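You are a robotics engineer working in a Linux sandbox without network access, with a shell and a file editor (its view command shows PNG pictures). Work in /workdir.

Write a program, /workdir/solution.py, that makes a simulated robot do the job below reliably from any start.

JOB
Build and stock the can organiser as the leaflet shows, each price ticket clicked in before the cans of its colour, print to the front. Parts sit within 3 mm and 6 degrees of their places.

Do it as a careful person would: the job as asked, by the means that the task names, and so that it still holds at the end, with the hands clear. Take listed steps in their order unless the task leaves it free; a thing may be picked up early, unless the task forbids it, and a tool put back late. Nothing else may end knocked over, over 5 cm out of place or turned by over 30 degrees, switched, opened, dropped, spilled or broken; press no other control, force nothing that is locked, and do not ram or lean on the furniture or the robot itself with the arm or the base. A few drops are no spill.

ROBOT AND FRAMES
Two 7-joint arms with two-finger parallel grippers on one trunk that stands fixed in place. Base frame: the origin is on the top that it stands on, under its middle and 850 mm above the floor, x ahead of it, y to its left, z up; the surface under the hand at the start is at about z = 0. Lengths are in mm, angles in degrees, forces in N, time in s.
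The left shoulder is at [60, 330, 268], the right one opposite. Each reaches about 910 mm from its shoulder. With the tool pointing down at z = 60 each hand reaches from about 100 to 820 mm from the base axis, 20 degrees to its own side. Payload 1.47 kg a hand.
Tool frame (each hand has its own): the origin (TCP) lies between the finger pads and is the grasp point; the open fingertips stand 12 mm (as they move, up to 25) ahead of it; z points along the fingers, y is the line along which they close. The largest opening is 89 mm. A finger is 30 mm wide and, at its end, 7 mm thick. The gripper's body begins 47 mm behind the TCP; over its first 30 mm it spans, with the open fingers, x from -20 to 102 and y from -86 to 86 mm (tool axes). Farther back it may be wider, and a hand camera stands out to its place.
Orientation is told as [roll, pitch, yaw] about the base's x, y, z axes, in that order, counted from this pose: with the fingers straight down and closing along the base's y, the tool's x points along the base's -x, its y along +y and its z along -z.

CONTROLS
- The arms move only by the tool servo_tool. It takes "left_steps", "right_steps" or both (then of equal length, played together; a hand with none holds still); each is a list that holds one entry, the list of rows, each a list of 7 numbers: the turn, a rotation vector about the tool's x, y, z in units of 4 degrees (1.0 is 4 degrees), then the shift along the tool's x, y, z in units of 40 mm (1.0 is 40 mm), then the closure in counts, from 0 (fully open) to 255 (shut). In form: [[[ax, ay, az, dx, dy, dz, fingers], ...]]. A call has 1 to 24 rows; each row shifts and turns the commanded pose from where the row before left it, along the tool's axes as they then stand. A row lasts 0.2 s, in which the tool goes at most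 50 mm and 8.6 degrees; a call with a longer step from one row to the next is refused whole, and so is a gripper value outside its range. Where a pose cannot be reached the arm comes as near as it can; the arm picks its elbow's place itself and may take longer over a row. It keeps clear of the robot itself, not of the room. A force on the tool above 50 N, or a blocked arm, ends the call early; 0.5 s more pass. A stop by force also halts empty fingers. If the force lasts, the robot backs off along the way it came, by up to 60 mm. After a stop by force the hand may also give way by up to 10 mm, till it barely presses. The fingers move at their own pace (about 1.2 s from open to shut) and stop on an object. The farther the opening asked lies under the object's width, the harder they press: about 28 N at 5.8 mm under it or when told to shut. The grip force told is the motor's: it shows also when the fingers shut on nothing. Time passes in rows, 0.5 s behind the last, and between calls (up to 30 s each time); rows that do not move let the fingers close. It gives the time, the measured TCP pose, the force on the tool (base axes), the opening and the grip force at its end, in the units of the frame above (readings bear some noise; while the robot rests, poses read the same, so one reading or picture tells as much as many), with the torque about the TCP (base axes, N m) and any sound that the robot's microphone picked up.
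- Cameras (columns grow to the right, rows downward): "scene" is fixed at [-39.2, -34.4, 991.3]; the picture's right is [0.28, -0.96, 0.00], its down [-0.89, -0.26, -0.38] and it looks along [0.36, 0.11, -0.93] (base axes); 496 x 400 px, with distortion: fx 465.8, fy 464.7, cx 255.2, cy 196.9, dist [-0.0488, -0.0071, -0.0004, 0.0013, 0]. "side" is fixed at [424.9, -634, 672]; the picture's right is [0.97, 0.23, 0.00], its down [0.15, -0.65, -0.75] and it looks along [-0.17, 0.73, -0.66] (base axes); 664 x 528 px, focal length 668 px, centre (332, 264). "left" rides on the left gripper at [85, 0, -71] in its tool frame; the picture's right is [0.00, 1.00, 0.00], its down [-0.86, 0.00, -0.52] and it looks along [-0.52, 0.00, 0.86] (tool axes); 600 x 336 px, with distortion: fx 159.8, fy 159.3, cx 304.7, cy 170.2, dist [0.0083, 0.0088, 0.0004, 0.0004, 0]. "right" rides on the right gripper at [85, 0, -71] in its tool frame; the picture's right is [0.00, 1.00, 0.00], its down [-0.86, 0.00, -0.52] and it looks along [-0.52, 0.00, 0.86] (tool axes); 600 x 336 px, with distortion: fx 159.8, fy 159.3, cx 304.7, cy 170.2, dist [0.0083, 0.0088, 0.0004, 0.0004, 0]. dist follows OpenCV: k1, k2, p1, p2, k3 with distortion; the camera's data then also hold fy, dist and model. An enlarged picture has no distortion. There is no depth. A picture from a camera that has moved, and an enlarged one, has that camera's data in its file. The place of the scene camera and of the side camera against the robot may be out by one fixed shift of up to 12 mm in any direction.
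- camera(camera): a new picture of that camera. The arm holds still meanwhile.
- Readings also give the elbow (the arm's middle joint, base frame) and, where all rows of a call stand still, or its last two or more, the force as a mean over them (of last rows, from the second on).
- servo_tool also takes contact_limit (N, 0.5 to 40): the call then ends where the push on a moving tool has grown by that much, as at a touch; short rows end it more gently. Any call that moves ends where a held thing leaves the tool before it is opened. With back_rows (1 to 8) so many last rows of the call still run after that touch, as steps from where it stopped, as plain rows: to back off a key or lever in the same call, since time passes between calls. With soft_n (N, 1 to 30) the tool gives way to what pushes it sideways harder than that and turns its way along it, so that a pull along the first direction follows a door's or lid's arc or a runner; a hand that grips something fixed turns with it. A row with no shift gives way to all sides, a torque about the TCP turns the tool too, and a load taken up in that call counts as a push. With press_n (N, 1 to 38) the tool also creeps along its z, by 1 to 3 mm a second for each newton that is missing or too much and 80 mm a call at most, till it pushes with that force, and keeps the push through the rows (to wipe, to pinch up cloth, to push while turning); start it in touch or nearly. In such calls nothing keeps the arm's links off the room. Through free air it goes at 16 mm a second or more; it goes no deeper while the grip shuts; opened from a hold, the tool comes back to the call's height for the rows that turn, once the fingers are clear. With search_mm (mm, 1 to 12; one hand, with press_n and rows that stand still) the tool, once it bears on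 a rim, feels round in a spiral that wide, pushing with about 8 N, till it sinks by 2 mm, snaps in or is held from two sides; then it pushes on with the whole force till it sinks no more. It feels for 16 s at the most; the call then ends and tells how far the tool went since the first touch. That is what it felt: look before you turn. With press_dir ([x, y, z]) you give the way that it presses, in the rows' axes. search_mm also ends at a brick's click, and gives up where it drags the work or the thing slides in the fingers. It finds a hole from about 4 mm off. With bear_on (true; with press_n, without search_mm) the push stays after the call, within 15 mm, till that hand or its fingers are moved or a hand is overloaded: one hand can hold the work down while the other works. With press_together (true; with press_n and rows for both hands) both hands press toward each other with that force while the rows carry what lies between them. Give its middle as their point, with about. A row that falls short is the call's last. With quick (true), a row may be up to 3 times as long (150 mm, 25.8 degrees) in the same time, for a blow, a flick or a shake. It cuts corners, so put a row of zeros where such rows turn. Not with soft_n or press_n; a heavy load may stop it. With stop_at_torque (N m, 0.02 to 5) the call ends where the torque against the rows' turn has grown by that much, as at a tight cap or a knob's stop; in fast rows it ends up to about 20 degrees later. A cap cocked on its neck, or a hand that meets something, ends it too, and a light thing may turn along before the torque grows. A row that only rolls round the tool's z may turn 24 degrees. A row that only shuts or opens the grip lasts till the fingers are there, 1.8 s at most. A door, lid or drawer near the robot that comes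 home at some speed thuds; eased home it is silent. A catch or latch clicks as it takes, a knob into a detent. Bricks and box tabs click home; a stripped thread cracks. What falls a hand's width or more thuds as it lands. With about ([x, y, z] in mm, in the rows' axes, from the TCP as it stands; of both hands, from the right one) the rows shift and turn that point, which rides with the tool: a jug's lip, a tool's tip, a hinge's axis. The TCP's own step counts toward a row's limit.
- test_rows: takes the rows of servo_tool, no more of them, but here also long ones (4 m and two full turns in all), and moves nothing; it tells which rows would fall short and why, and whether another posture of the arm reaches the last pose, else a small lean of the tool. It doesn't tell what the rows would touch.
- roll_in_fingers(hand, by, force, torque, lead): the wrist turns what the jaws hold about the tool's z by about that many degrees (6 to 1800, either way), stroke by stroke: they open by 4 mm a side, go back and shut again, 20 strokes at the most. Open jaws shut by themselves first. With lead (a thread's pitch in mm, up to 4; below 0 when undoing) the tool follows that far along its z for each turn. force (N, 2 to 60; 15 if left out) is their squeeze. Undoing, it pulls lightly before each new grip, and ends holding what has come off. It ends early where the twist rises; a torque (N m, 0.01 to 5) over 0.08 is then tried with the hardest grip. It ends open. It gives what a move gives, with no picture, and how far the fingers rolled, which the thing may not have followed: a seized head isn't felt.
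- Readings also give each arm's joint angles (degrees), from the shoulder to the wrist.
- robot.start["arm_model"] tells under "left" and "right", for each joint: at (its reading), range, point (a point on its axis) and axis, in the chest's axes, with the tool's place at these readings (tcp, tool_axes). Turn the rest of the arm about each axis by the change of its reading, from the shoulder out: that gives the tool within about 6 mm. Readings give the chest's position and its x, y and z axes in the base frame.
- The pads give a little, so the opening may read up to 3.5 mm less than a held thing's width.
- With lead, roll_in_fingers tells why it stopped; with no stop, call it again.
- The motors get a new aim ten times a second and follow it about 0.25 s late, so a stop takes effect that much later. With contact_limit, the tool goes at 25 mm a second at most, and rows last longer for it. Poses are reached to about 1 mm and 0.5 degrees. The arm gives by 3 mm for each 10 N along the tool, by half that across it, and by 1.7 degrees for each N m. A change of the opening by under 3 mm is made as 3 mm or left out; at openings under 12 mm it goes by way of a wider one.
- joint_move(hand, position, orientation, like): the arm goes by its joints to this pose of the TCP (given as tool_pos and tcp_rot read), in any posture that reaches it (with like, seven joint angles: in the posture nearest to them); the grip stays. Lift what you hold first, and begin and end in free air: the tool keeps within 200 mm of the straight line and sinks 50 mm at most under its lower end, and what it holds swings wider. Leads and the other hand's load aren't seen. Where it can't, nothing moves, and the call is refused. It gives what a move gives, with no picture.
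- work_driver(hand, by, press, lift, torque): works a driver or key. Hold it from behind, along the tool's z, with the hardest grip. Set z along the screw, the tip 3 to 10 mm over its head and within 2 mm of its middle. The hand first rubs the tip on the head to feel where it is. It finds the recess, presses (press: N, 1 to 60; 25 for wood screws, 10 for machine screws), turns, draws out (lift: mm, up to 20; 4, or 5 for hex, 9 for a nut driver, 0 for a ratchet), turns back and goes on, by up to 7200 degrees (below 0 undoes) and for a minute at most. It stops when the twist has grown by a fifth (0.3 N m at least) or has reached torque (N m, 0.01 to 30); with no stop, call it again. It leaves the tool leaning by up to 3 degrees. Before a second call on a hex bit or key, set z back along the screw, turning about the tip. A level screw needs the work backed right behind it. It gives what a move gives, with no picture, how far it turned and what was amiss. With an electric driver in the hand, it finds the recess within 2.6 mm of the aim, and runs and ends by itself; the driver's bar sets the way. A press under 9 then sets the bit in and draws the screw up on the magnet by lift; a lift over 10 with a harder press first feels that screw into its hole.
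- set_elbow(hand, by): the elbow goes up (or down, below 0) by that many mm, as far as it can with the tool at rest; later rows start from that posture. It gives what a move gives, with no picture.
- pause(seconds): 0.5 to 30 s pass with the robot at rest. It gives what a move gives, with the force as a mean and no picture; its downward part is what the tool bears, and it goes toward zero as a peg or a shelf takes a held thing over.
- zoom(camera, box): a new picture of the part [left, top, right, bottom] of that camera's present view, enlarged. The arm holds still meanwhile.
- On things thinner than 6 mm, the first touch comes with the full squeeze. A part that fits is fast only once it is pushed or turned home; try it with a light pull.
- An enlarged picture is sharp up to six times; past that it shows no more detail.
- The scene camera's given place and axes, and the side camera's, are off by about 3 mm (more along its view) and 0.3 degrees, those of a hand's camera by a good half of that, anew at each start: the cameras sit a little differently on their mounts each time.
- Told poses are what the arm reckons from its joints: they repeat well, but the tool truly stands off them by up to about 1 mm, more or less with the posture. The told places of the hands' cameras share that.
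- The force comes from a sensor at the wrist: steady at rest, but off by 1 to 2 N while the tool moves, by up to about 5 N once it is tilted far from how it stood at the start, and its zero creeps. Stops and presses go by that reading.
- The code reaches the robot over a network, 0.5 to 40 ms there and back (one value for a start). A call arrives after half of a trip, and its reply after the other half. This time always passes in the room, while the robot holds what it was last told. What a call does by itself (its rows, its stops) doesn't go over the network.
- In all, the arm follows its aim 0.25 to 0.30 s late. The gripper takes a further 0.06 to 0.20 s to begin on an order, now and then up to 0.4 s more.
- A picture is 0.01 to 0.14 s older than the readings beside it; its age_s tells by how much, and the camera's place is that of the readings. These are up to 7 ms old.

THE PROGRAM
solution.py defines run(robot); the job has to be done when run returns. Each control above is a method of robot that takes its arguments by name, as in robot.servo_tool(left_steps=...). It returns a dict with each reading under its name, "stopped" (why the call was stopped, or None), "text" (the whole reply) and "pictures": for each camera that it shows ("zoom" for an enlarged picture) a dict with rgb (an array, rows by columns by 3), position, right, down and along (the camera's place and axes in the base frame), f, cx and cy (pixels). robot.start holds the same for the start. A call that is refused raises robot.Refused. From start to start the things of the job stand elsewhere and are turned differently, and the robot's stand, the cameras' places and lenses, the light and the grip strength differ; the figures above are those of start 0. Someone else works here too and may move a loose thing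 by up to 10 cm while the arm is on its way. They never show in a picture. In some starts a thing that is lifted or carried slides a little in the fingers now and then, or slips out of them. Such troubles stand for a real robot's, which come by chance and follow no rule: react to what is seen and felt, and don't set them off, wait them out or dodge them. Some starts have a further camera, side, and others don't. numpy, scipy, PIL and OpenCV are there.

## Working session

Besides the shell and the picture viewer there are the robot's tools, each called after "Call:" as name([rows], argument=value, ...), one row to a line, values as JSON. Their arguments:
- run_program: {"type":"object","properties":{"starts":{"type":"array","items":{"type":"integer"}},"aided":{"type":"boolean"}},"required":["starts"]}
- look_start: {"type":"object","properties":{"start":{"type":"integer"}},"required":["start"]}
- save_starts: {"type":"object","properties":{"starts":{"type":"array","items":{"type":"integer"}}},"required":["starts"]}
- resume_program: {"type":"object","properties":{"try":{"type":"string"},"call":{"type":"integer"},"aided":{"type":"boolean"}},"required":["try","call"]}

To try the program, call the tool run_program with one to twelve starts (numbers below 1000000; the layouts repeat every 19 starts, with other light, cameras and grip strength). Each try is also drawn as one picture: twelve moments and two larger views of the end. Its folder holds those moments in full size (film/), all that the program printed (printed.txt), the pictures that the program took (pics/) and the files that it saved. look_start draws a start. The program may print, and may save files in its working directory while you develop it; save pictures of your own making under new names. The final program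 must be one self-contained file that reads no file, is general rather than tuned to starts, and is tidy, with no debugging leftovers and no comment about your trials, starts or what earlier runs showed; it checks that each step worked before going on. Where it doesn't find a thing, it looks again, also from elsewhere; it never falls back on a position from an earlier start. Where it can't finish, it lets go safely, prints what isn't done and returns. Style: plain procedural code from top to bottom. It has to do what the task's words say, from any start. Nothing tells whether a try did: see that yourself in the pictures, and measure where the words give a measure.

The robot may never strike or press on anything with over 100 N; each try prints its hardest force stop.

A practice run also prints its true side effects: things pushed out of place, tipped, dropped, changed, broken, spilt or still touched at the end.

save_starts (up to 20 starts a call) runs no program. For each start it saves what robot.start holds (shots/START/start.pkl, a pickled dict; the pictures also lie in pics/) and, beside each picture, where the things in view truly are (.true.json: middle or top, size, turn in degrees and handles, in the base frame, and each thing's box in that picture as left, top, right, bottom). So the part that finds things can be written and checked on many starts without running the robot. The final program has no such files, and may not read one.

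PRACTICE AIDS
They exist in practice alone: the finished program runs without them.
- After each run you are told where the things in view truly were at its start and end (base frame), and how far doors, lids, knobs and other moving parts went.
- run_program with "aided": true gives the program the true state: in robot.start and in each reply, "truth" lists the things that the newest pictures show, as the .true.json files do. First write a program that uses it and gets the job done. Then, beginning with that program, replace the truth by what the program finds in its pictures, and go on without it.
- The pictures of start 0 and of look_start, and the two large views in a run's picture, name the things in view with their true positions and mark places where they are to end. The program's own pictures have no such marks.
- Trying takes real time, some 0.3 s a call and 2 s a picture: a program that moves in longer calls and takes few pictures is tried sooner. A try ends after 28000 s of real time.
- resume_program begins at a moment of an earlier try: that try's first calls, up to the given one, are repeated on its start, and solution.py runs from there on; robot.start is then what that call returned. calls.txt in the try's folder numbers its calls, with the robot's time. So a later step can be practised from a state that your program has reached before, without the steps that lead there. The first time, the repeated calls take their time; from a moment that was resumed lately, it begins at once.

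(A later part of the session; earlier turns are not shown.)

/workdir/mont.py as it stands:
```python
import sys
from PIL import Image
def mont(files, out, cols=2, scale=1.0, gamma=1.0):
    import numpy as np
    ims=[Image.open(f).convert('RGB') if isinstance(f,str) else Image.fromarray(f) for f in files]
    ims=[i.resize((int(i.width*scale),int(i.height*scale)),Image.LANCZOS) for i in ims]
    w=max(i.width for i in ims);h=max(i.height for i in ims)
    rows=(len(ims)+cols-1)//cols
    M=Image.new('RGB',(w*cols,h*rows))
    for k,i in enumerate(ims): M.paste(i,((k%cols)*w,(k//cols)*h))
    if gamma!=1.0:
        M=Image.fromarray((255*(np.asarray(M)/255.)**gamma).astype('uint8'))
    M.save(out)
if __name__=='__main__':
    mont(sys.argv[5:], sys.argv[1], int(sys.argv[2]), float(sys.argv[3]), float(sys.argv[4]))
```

View /workdir/v/a.png

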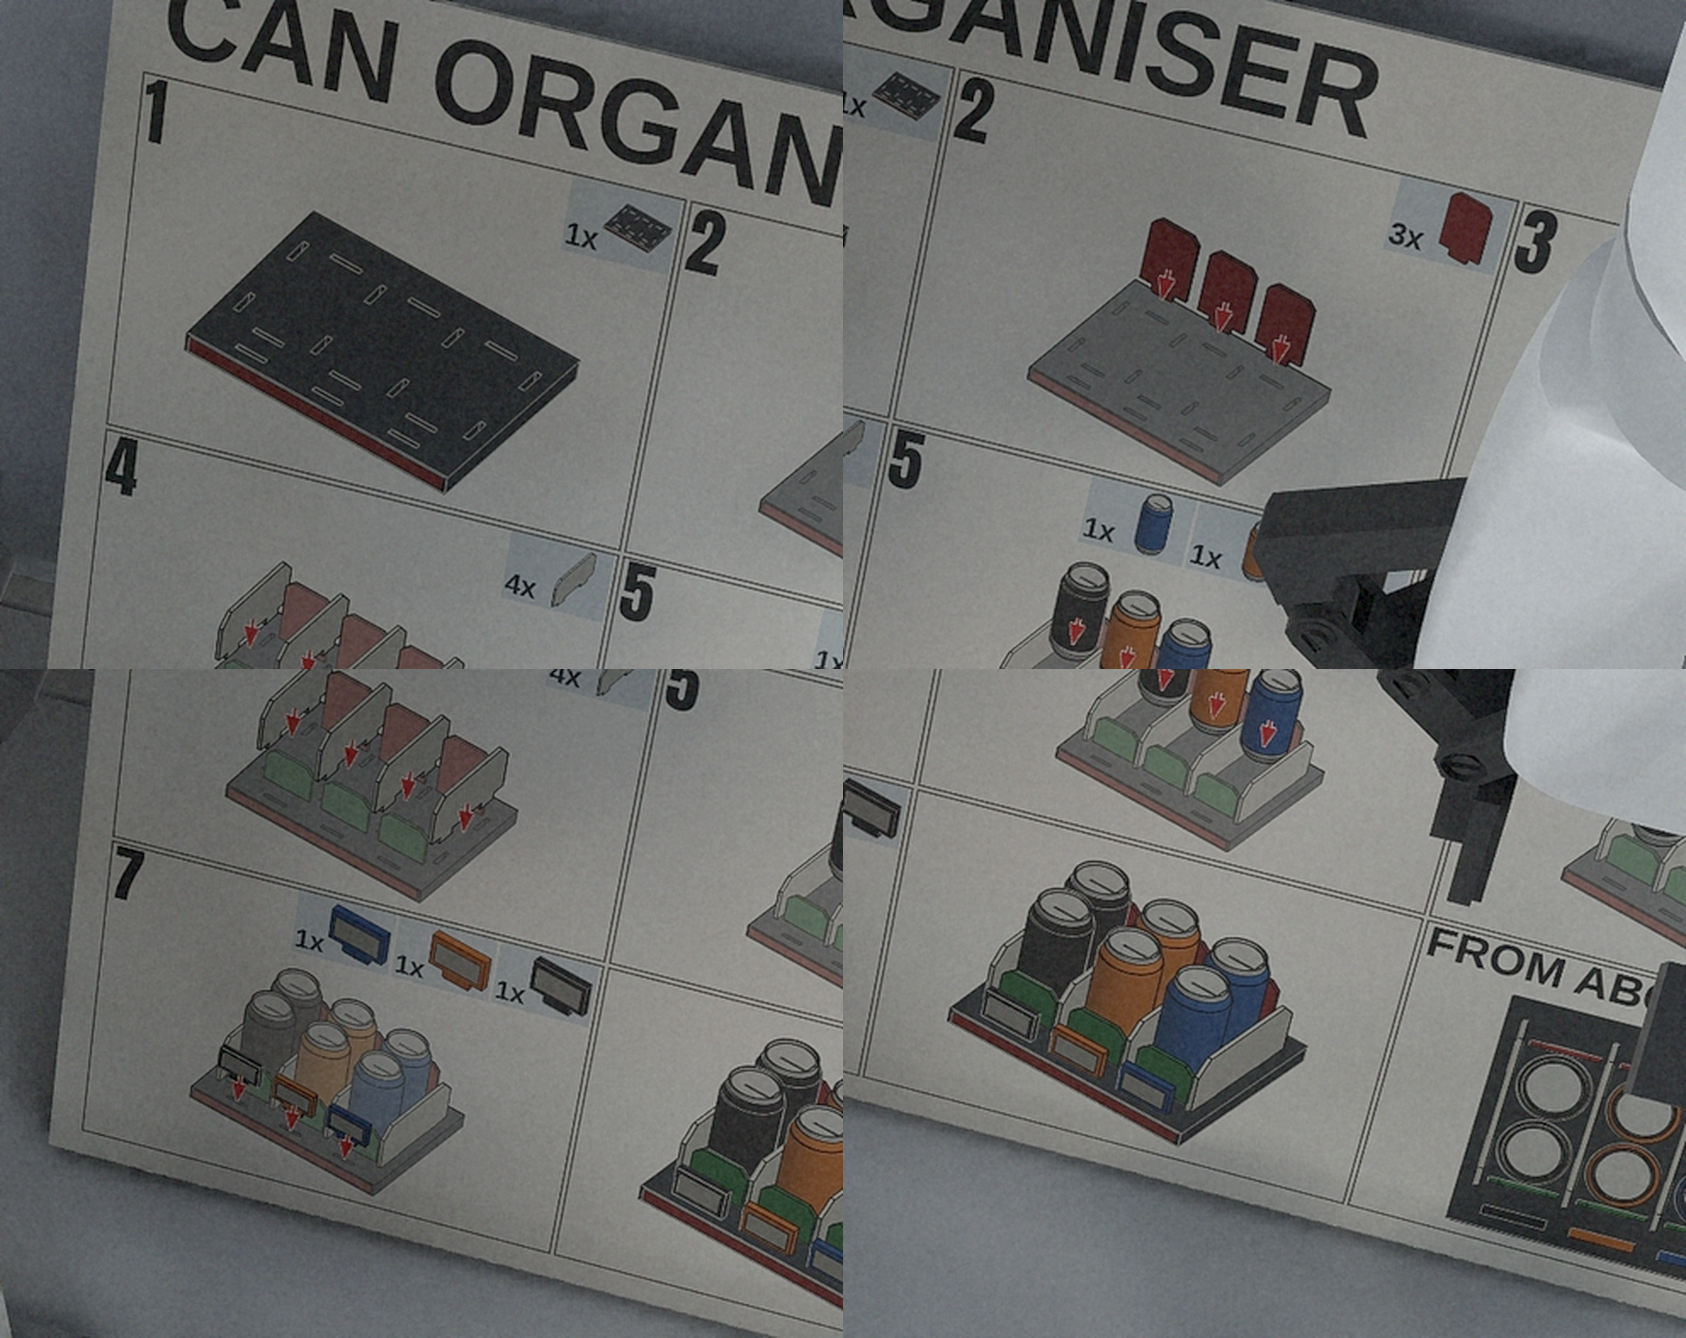

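View /workdir/v/b.png

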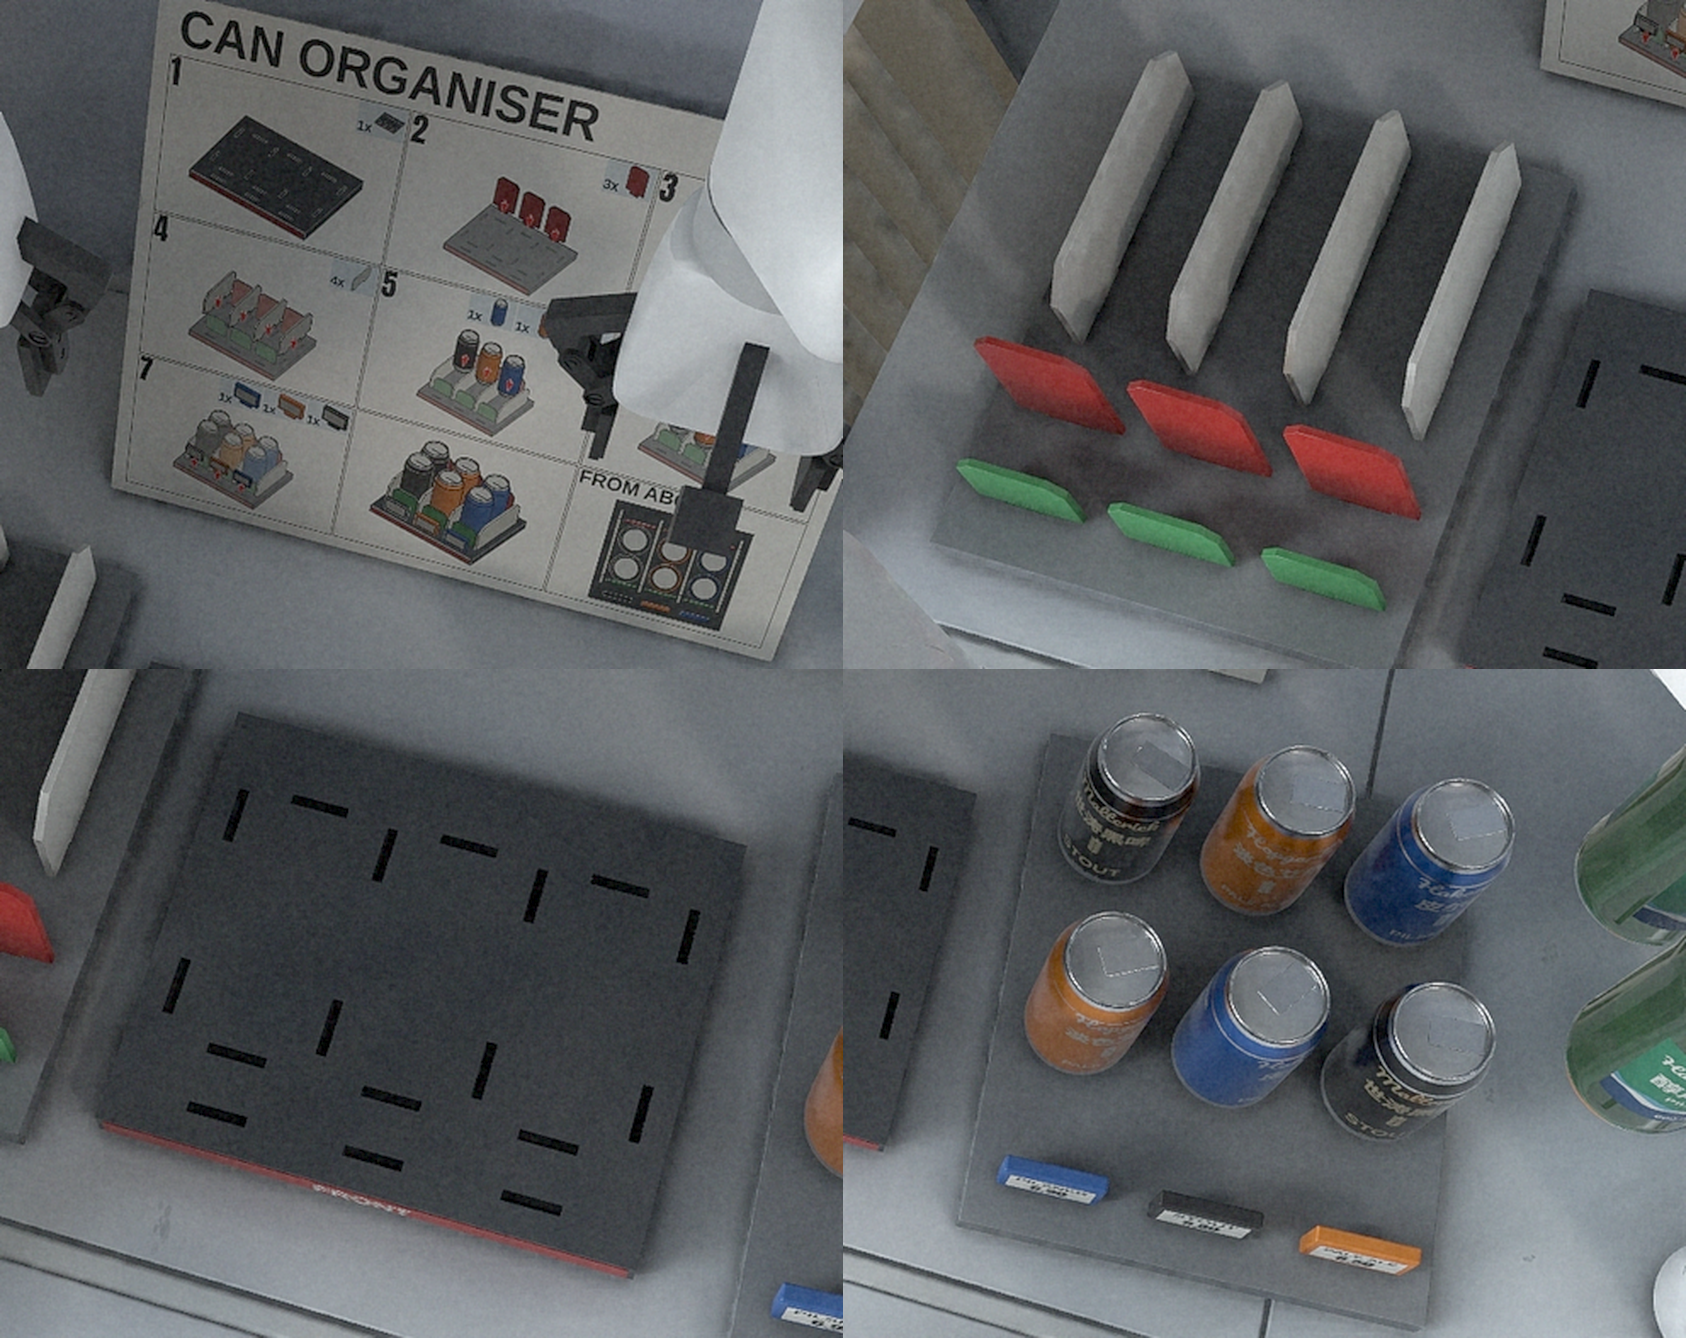

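```bash
cd /workdir; python3 mont.py v/a.png 3 1.2 0.75 shots/{1,2,3,4,5,6,7,8,9}/pics/000_scene.png; python3 mont.py v/b.png 3 1.2 0.75 shots/{10,11,12,13,14,15,16,17,18}/pics/000_scene.png
python3 - <<'EOF'
import pickle, json, glob
for s in range(19):
    st=pickle.load(open(f'shots/{s}/start.pkl','rb'))
    th={}
    for f in glob.glob(f'shots/{s}/pics/*.true.json'):
        for t in json.load(open(f))['things']:
            th[(t['name'],tuple(t['centre']))]=t
    print('---',s,list(st['pictures']),st['left_tool_pos'],st['right_tool_pos'],st['chest position'],st['pictures']['scene']['position'], st['pictures']['scene']['f'])
    print('  ; '.join(f"{k[0][:7]} {[int(c) for c in k[1]]} {t['yaw']:.0f}" for k,t in sorted(th.items())))
    print(set((t['name'],tuple(t['size'])) for t in th.values()) if s<3 else '')
EOF
```

```text
--- 0 ['scene', 'right', 'left', 'side'] [387.4, 252.9, 301.4] [452.9, -95.8, 263.4] [0.2, 0.1, 267.9] [-39.2 -34.4 991.3] 465.8
lane di [355, 223, 39] 0  ; lane di [355, 279, 39] 0  ; lane di [355, 335, 39] 0  ; lane di [355, 391, 39] 0  ; low sto [205, 235, 31] -90  ; low sto [205, 307, 31] -90  ; low sto [205, 379, 31] -90  ; organis [287, 57, 9] -89  ; pale al [276, -130, 72] 29  ; pale al [380, -196, 72] 4  ; pilsner [280, -202, 72] 54  ; stout c [285, -274, 72] 4  ; stout c [375, -124, 72] -21  ; tall st [250, 235, 49] -90  ; tall st [250, 307, 49] -90  ; tall st [250, 379, 49] -90
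{('tall stop', (52.0, 4.0, 85.0)), ('organiser base', (226.0, 190.0, 18.0)), ('stout can', (53.0, 53.0, 111.0)), ('lane divider', (140.0, 4.0, 65.0)), ('pilsner can', (53.0, 53.0, 111.0)), ('pale ale can', (53.0, 53.0, 111.0)), ('low stop', (52.0, 4.0, 50.0))}
--- 1 ['scene', 'right', 'left', 'side'] [387.7, 252.1, 321.0] [485.0, -85.8, 244.2] [-0.0, 0.0, 268.1] [  34.6   34.7 1019.8] 442.2
lane di [338, 222, 39] -3  ; lane di [341, 278, 39] -3  ; lane di [344, 334, 39] -3  ; lane di [347, 390, 39] -3  ; low sto [189, 242, 31] -93  ; low sto [193, 314, 31] -93  ; low sto [197, 386, 31] -93  ; organis [266, 48, 9] -94  ; pale al [273, -129, 72] 25  ; pale al [373, -201, 72] 0  ; pilsner [273, -201, 72] 50  ; stout c [274, -273, 72] 0  ; stout c [382, -121, 72] -96  ; tall st [234, 240, 49] -93  ; tall st [238, 312, 49] -93  ; tall st [242, 384, 49] -93
{('tall stop', (52.0, 4.0, 85.0)), ('organiser base', (226.0, 190.0, 18.0)), ('stout can', (53.0, 53.0, 111.0)), ('lane divider', (140.0, 4.0, 65.0)), ('pilsner can', (53.0, 53.0, 111.0)), ('pale ale can', (53.0, 53.0, 111.0)), ('low stop', (52.0, 4.0, 50.0))}
--- 2 ['scene', 'right', 'left', 'side'] [399.0, 234.6, 286.7] [385.7, -68.2, 339.6] [-0.1, 0.0, 267.9] [-75.9 120.3 979.5] 475.2
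lane di [354, 394, 39] 3  ; lane di [357, 338, 39] 3  ; lane di [360, 282, 39] 3  ; lane di [363, 226, 39] 3  ; low sto [205, 375, 31] -87  ; low sto [209, 303, 31] -87  ; low sto [212, 231, 31] -87  ; organis [252, 72, 9] 175  ; pale al [280, -135, 72] 25  ; pale al [380, -207, 72] 0  ; pilsner [280, -207, 72] 50  ; stout c [280, -279, 72] 0  ; stout c [380, -135, 72] -25  ; tall st [250, 377, 49] -87  ; tall st [253, 305, 49] -87  ; tall st [257, 233, 49] -87
{('tall stop', (52.0, 4.0, 85.0)), ('organiser base', (226.0, 190.0, 18.0)), ('stout can', (53.0, 53.0, 111.0)), ('lane divider', (140.0, 4.0, 65.0)), ('pilsner can', (53.0, 53.0, 111.0)), ('pale ale can', (53.0, 53.0, 111.0)), ('low stop', (52.0, 4.0, 50.0))}
--- 3 ['scene', 'right', 'left', 'side'] [68.4, 730.3, 277.9] [462.6, 14.3, 301.3] [-0.1, -0.0, 268.2] [-94.8  29.6 780.2] 271.8
lane di [335, 597, 39] 4  ; lane di [339, 541, 39] 4  ; lane di [343, 485, 39] 4  ; lane di [347, 429, 39] 4  ; low sto [187, 574, 31] -86  ; low sto [192, 502, 31] -86  ; low sto [197, 430, 31] -86  ; organis [284, 253, 9] -88  ; pale al [280, 65, 72] 25  ; pale al [380, -7, 72] 0  ; pilsner [280, -7, 72] 50  ; stout c [280, -79, 72] 0  ; stout c [380, 65, 72] -25  ; tall st [232, 577, 49] -86  ; tall st [237, 505, 49] -86  ; tall st [242, 434, 49] -86

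--- 4 ['scene', 'right', 'left', 'side'] [68.9, 731.1, 257.5] [463.0, 7.1, 259.7] [-0.0, -0.2, 268.1] [  38.3  289.8 1422.6] 514.1
lane di [355, 423, 39] 0  ; lane di [355, 479, 39] 0  ; lane di [355, 535, 39] 0  ; lane di [355, 591, 39] 0  ; low sto [205, 435, 31] -90  ; low sto [205, 507, 31] -90  ; low sto [205, 579, 31] -90  ; organis [259, 265, 9] -88  ; pale al [280, 65, 72] 25  ; pale al [380, -7, 72] 0  ; pilsner [280, -7, 72] 50  ; stout c [280, -79, 72] 0  ; stout c [364, 76, 72] -8  ; tall st [250, 435, 49] -90  ; tall st [250, 507, 49] -90  ; tall st [250, 579, 49] -90

--- 5 ['scene', 'right', 'left', 'side'] [442.2, 298.5, 273.7] [463.3, -11.8, 334.6] [0.1, 0.0, 268.1] [  76.2  100.7 1024.9] 478.1
lane di [400, 276, 39] -3  ; lane di [403, 332, 39] -3  ; lane di [406, 388, 39] -3  ; lane di [409, 444, 39] -3  ; low sto [251, 296, 31] -93  ; low sto [255, 368, 31] -93  ; low sto [259, 440, 31] -93  ; organis [240, 96, 9] -84  ; pale al [330, -85, 72] 25  ; pale al [430, -157, 72] 0  ; pilsner [330, -157, 72] 50  ; stout c [330, -229, 72] 0  ; stout c [430, -85, 72] -25  ; tall st [296, 294, 49] -93  ; tall st [300, 366, 49] -93  ; tall st [304, 438, 49] -93

--- 6 ['scene', 'right', 'left', 'side'] [411.7, 466.7, 324.2] [459.1, 55.7, 242.0] [-0.1, -0.0, 267.9] [109.7  -5.4 984.7] 465.1
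lane di [407, 432, 39] -3  ; lane di [410, 488, 39] -3  ; lane di [413, 544, 39] -3  ; lane di [416, 600, 39] -3  ; low sto [258, 452, 31] -93  ; low sto [262, 524, 31] -93  ; low sto [266, 596, 31] -93  ; organis [330, 260, 9] -94  ; pale al [320, 70, 72] 28  ; pale al [424, 4, 72] 3  ; pilsner [324, -2, 72] 53  ; stout c [329, -74, 72] 3  ; stout c [420, 76, 72] -22  ; tall st [303, 450, 49] -93  ; tall st [307, 522, 49] -93  ; tall st [311, 594, 49] -93

--- 7 ['scene', 'right', 'left', 'side'] [371.9, 276.2, 339.0] [461.4, -36.9, 270.7] [0.1, 0.1, 268.2] [  50.7   37.1 1011.7] 449.9
lane di [358, 447, 39] 2  ; lane di [360, 391, 39] 2  ; lane di [362, 335, 39] 2  ; lane di [365, 279, 39] 2  ; low sto [208, 429, 31] -88  ; low sto [211, 357, 31] -88  ; low sto [214, 285, 31] -88  ; organis [316, 103, 9] -87  ; pale al [272, -69, 72] -31  ; pale al [380, -157, 72] 0  ; pilsner [280, -157, 72] 50  ; stout c [280, -229, 72] 0  ; stout c [370, -77, 72] 81  ; tall st [253, 431, 49] -88  ; tall st [256, 359, 49] -88  ; tall st [259, 287, 49] -88

--- 8 ['scene', 'right', 'left', 'side'] [68.2, 730.1, 278.7] [460.2, 48.9, 256.7] [-0.1, 0.2, 268.0] [  63.3  336.3 1071.3] 509.5
lane di [355, 423, 39] 0  ; lane di [355, 479, 39] 0  ; lane di [355, 535, 39] 0  ; lane di [355, 591, 39] 0  ; low sto [205, 435, 31] -90  ; low sto [205, 507, 31] -90  ; low sto [205, 579, 31] -90  ; organis [256, 259, 9] -87  ; pale al [267, 82, 72] -157  ; pale al [380, -7, 72] 0  ; pilsner [280, -7, 72] 50  ; stout c [280, -79, 72] 0  ; stout c [380, 65, 72] -25  ; tall st [250, 435, 49] -90  ; tall st [250, 507, 49] -90  ; tall st [250, 579, 49] -90

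--- 9 ['scene', 'right', 'left', 'side'] [80.7, 622.9, 251.4] [462.7, 0.0, 299.0] [-0.1, 0.0, 268.0] [  37.2  253.8 1058.1] 446.9
lane di [335, 319, 39] -5  ; lane di [341, 375, 39] -5  ; lane di [346, 431, 39] -5  ; lane di [351, 487, 39] -5  ; low sto [187, 346, 31] -95  ; low sto [194, 417, 31] -95  ; low sto [201, 489, 31] -95  ; organis [266, 151, 9] -93  ; pale al [280, -35, 72] 25  ; pale al [380, -107, 72] 0  ; pilsner [280, -107, 72] 50  ; stout c [280, -179, 72] 0  ; stout c [370, -26, 72] -90  ; tall st [232, 341, 49] -95  ; tall st [239, 413, 49] -95  ; tall st [246, 485, 49] -95

--- 10 ['scene', 'right', 'left', 'side'] [66.3, 623.5, 283.5] [463.0, 9.2, 275.7] [0.0, 0.2, 268.0] [  76.   225.2 1045.6] 477.2
lane di [355, 373, 39] 0  ; lane di [355, 429, 39] 0  ; lane di [355, 485, 39] 0  ; lane di [355, 541, 39] 0  ; low sto [205, 385, 31] -90  ; low sto [205, 457, 31] -90  ; low sto [205, 529, 31] -90  ; organis [292, 208, 9] -93  ; pale al [287, 21, 72] 27  ; pale al [389, -47, 72] 2  ; pilsner [290, -51, 72] 52  ; stout c [292, -123, 72] 2  ; stout c [387, 25, 72] -23  ; tall st [250, 385, 49] -90  ; tall st [250, 457, 49] -90  ; tall st [250, 529, 49] -90

--- 11 ['scene', 'right', 'left', 'side'] [364.3, 286.2, 330.3] [519.0, -81.0, 270.7] [-0.1, 0.0, 268.0] [ 102.7   20.7 1030.4] 457.0
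lane di [386, 271, 39] -1  ; lane di [388, 327, 39] -1  ; lane di [389, 383, 39] -1  ; lane di [390, 439, 39] -1  ; low sto [237, 287, 31] -91  ; low sto [238, 359, 31] -91  ; low sto [240, 431, 31] -91  ; organis [326, 107, 9] -93  ; pale al [334, -82, 72] 24  ; pale al [432, -157, 72] -1  ; pilsner [332, -154, 72] 49  ; stout c [330, -226, 72] -1  ; stout c [434, -85, 72] -26  ; tall st [282, 286, 49] -91  ; tall st [283, 358, 49] -91  ; tall st [285, 430, 49] -91

--- 12 ['scene', 'right', 'left', 'side'] [66.3, 624.0, 257.2] [461.9, 22.0, 348.0] [0.1, -0.0, 268.1] [  11.3  252.7 1029.2] 473.4
lane di [349, 380, 39] 0  ; lane di [349, 436, 39] 0  ; lane di [349, 492, 39] 0  ; lane di [349, 548, 39] 0  ; low sto [199, 392, 31] -90  ; low sto [199, 464, 31] -90  ; low sto [199, 536, 31] -90  ; organis [322, 221, 9] 3  ; pale al [280, 15, 72] 25  ; pale al [380, -57, 72] 0  ; pilsner [280, -57, 72] 50  ; stout c [280, -129, 72] 0  ; stout c [373, 30, 72] -72  ; tall st [244, 392, 49] -90  ; tall st [244, 464, 49] -90  ; tall st [244, 536, 49] -90

--- 13 ['scene', 'right', 'left', 'side'] [68.4, 730.5, 351.0] [386.4, 63.3, 329.9] [0.0, -0.2, 267.9] [ -14.4  214.5 1429.7] 514.1
lane di [355, 423, 39] 0  ; lane di [355, 479, 39] 0  ; lane di [355, 535, 39] 0  ; lane di [355, 591, 39] 0  ; low sto [205, 435, 31] -90  ; low sto [205, 507, 31] -90  ; low sto [205, 579, 31] -90  ; organis [254, 233, 9] 8  ; pale al [280, 65, 72] 25  ; pale al [380, -7, 72] 0  ; pilsner [280, -7, 72] 50  ; stout c [280, -79, 72] 0  ; stout c [380, 65, 72] -25  ; tall st [250, 435, 49] -90  ; tall st [250, 507, 49] -90  ; tall st [250, 579, 49] -90

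--- 14 ['scene', 'right', 'left', 'side'] [480.3, 454.4, 251.8] [499.9, -90.4, 279.7] [0.0, 0.0, 267.9] [ 106.6   49.4 1041.4] 456.8
lane di [355, 273, 39] 0  ; lane di [355, 329, 39] 0  ; lane di [355, 385, 39] 0  ; lane di [355, 441, 39] 0  ; low sto [205, 285, 31] -90  ; low sto [205, 357, 31] -90  ; low sto [205, 429, 31] -90  ; organis [334, 101, 9] -91  ; pale al [290, -68, 72] -82  ; pale al [380, -157, 72] 0  ; pilsner [280, -157, 72] 50  ; stout c [280, -229, 72] 0  ; stout c [397, -86, 72] -103  ; tall st [250, 285, 49] -90  ; tall st [250, 357, 49] -90  ; tall st [250, 429, 49] -90

--- 15 ['scene', 'right', 'left', 'side'] [152.3, 608.5, 320.3] [463.2, 9.5, 287.3] [-0.3, 0.0, 267.9] [  3.2  46.6 977.5] 473.9
lane di [396, 597, 39] 1  ; lane di [397, 541, 39] 1  ; lane di [399, 485, 39] 1  ; lane di [400, 429, 39] 1  ; low sto [246, 582, 31] -89  ; low sto [248, 510, 31] -89  ; low sto [250, 438, 31] -89  ; organis [357, 263, 9] -91  ; pale al [335, 72, 72] 20  ; pale al [429, -7, 72] -5  ; pilsner [330, 1, 72] 45  ; stout c [324, -71, 72] -5  ; stout c [435, 64, 72] -30  ; tall st [291, 583, 49] -89  ; tall st [293, 511, 49] -89  ; tall st [295, 439, 49] -89

--- 16 ['scene', 'right', 'left', 'side'] [68.7, 730.3, 249.9] [389.3, 47.5, 338.3] [0.1, -0.0, 268.0] [  94.3  337.7 1072.3] 513.0
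lane di [355, 423, 39] 0  ; lane di [355, 479, 39] 0  ; lane di [355, 535, 39] 0  ; lane di [355, 591, 39] 0  ; low sto [205, 435, 31] -90  ; low sto [205, 507, 31] -90  ; low sto [205, 579, 31] -90  ; organis [265, 246, 9] -2  ; pale al [280, 65, 72] 25  ; pale al [380, -7, 72] 0  ; pilsner [280, -7, 72] 50  ; stout c [280, -79, 72] 0  ; stout c [380, 65, 72] -25  ; tall st [250, 435, 49] -90  ; tall st [250, 507, 49] -90  ; tall st [250, 579, 49] -90

--- 17 ['scene', 'right', 'left', 'side'] [69.0, 730.8, 277.6] [462.1, 7.1, 258.5] [0.1, -0.1, 267.8] [-93.   27.  780.7] 250.8
lane di [355, 423, 39] 0  ; lane di [355, 479, 39] 0  ; lane di [355, 535, 39] 0  ; lane di [355, 591, 39] 0  ; low sto [205, 435, 31] -90  ; low sto [205, 507, 31] -90  ; low sto [205, 579, 31] -90  ; organis [286, 256, 9] -90  ; pale al [283, 74, 72] 21  ; pale al [378, -5, 72] -4  ; pilsner [278, 2, 72] 46  ; stout c [273, -70, 72] -4  ; stout c [383, 67, 72] -29  ; tall st [250, 435, 49] -90  ; tall st [250, 507, 49] -90  ; tall st [250, 579, 49] -90

--- 18 ['scene', 'right', 'left', 'side'] [404.1, 225.0, 328.3] [441.0, -139.6, 271.1] [0.1, -0.1, 267.9] [  29.1 -106.4  999.7] 462.4
lane di [348, 227, 39] -5  ; lane di [353, 283, 39] -5  ; lane di [358, 339, 39] -5  ; lane di [363, 394, 39] -5  ; low sto [200, 252, 31] -95  ; low sto [206, 324, 31] -95  ; low sto [213, 396, 31] -95  ; organis [233, 45, 9] 167  ; pale al [283, -130, 72] 23  ; pale al [381, -205, 72] -2  ; pilsner [281, -202, 72] 48  ; stout c [278, -274, 72] -2  ; stout c [383, -134, 72] -27  ; tall st [245, 248, 49] -95  ; tall st [251, 320, 49] -95  ; tall st [258, 392, 49] -95
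```

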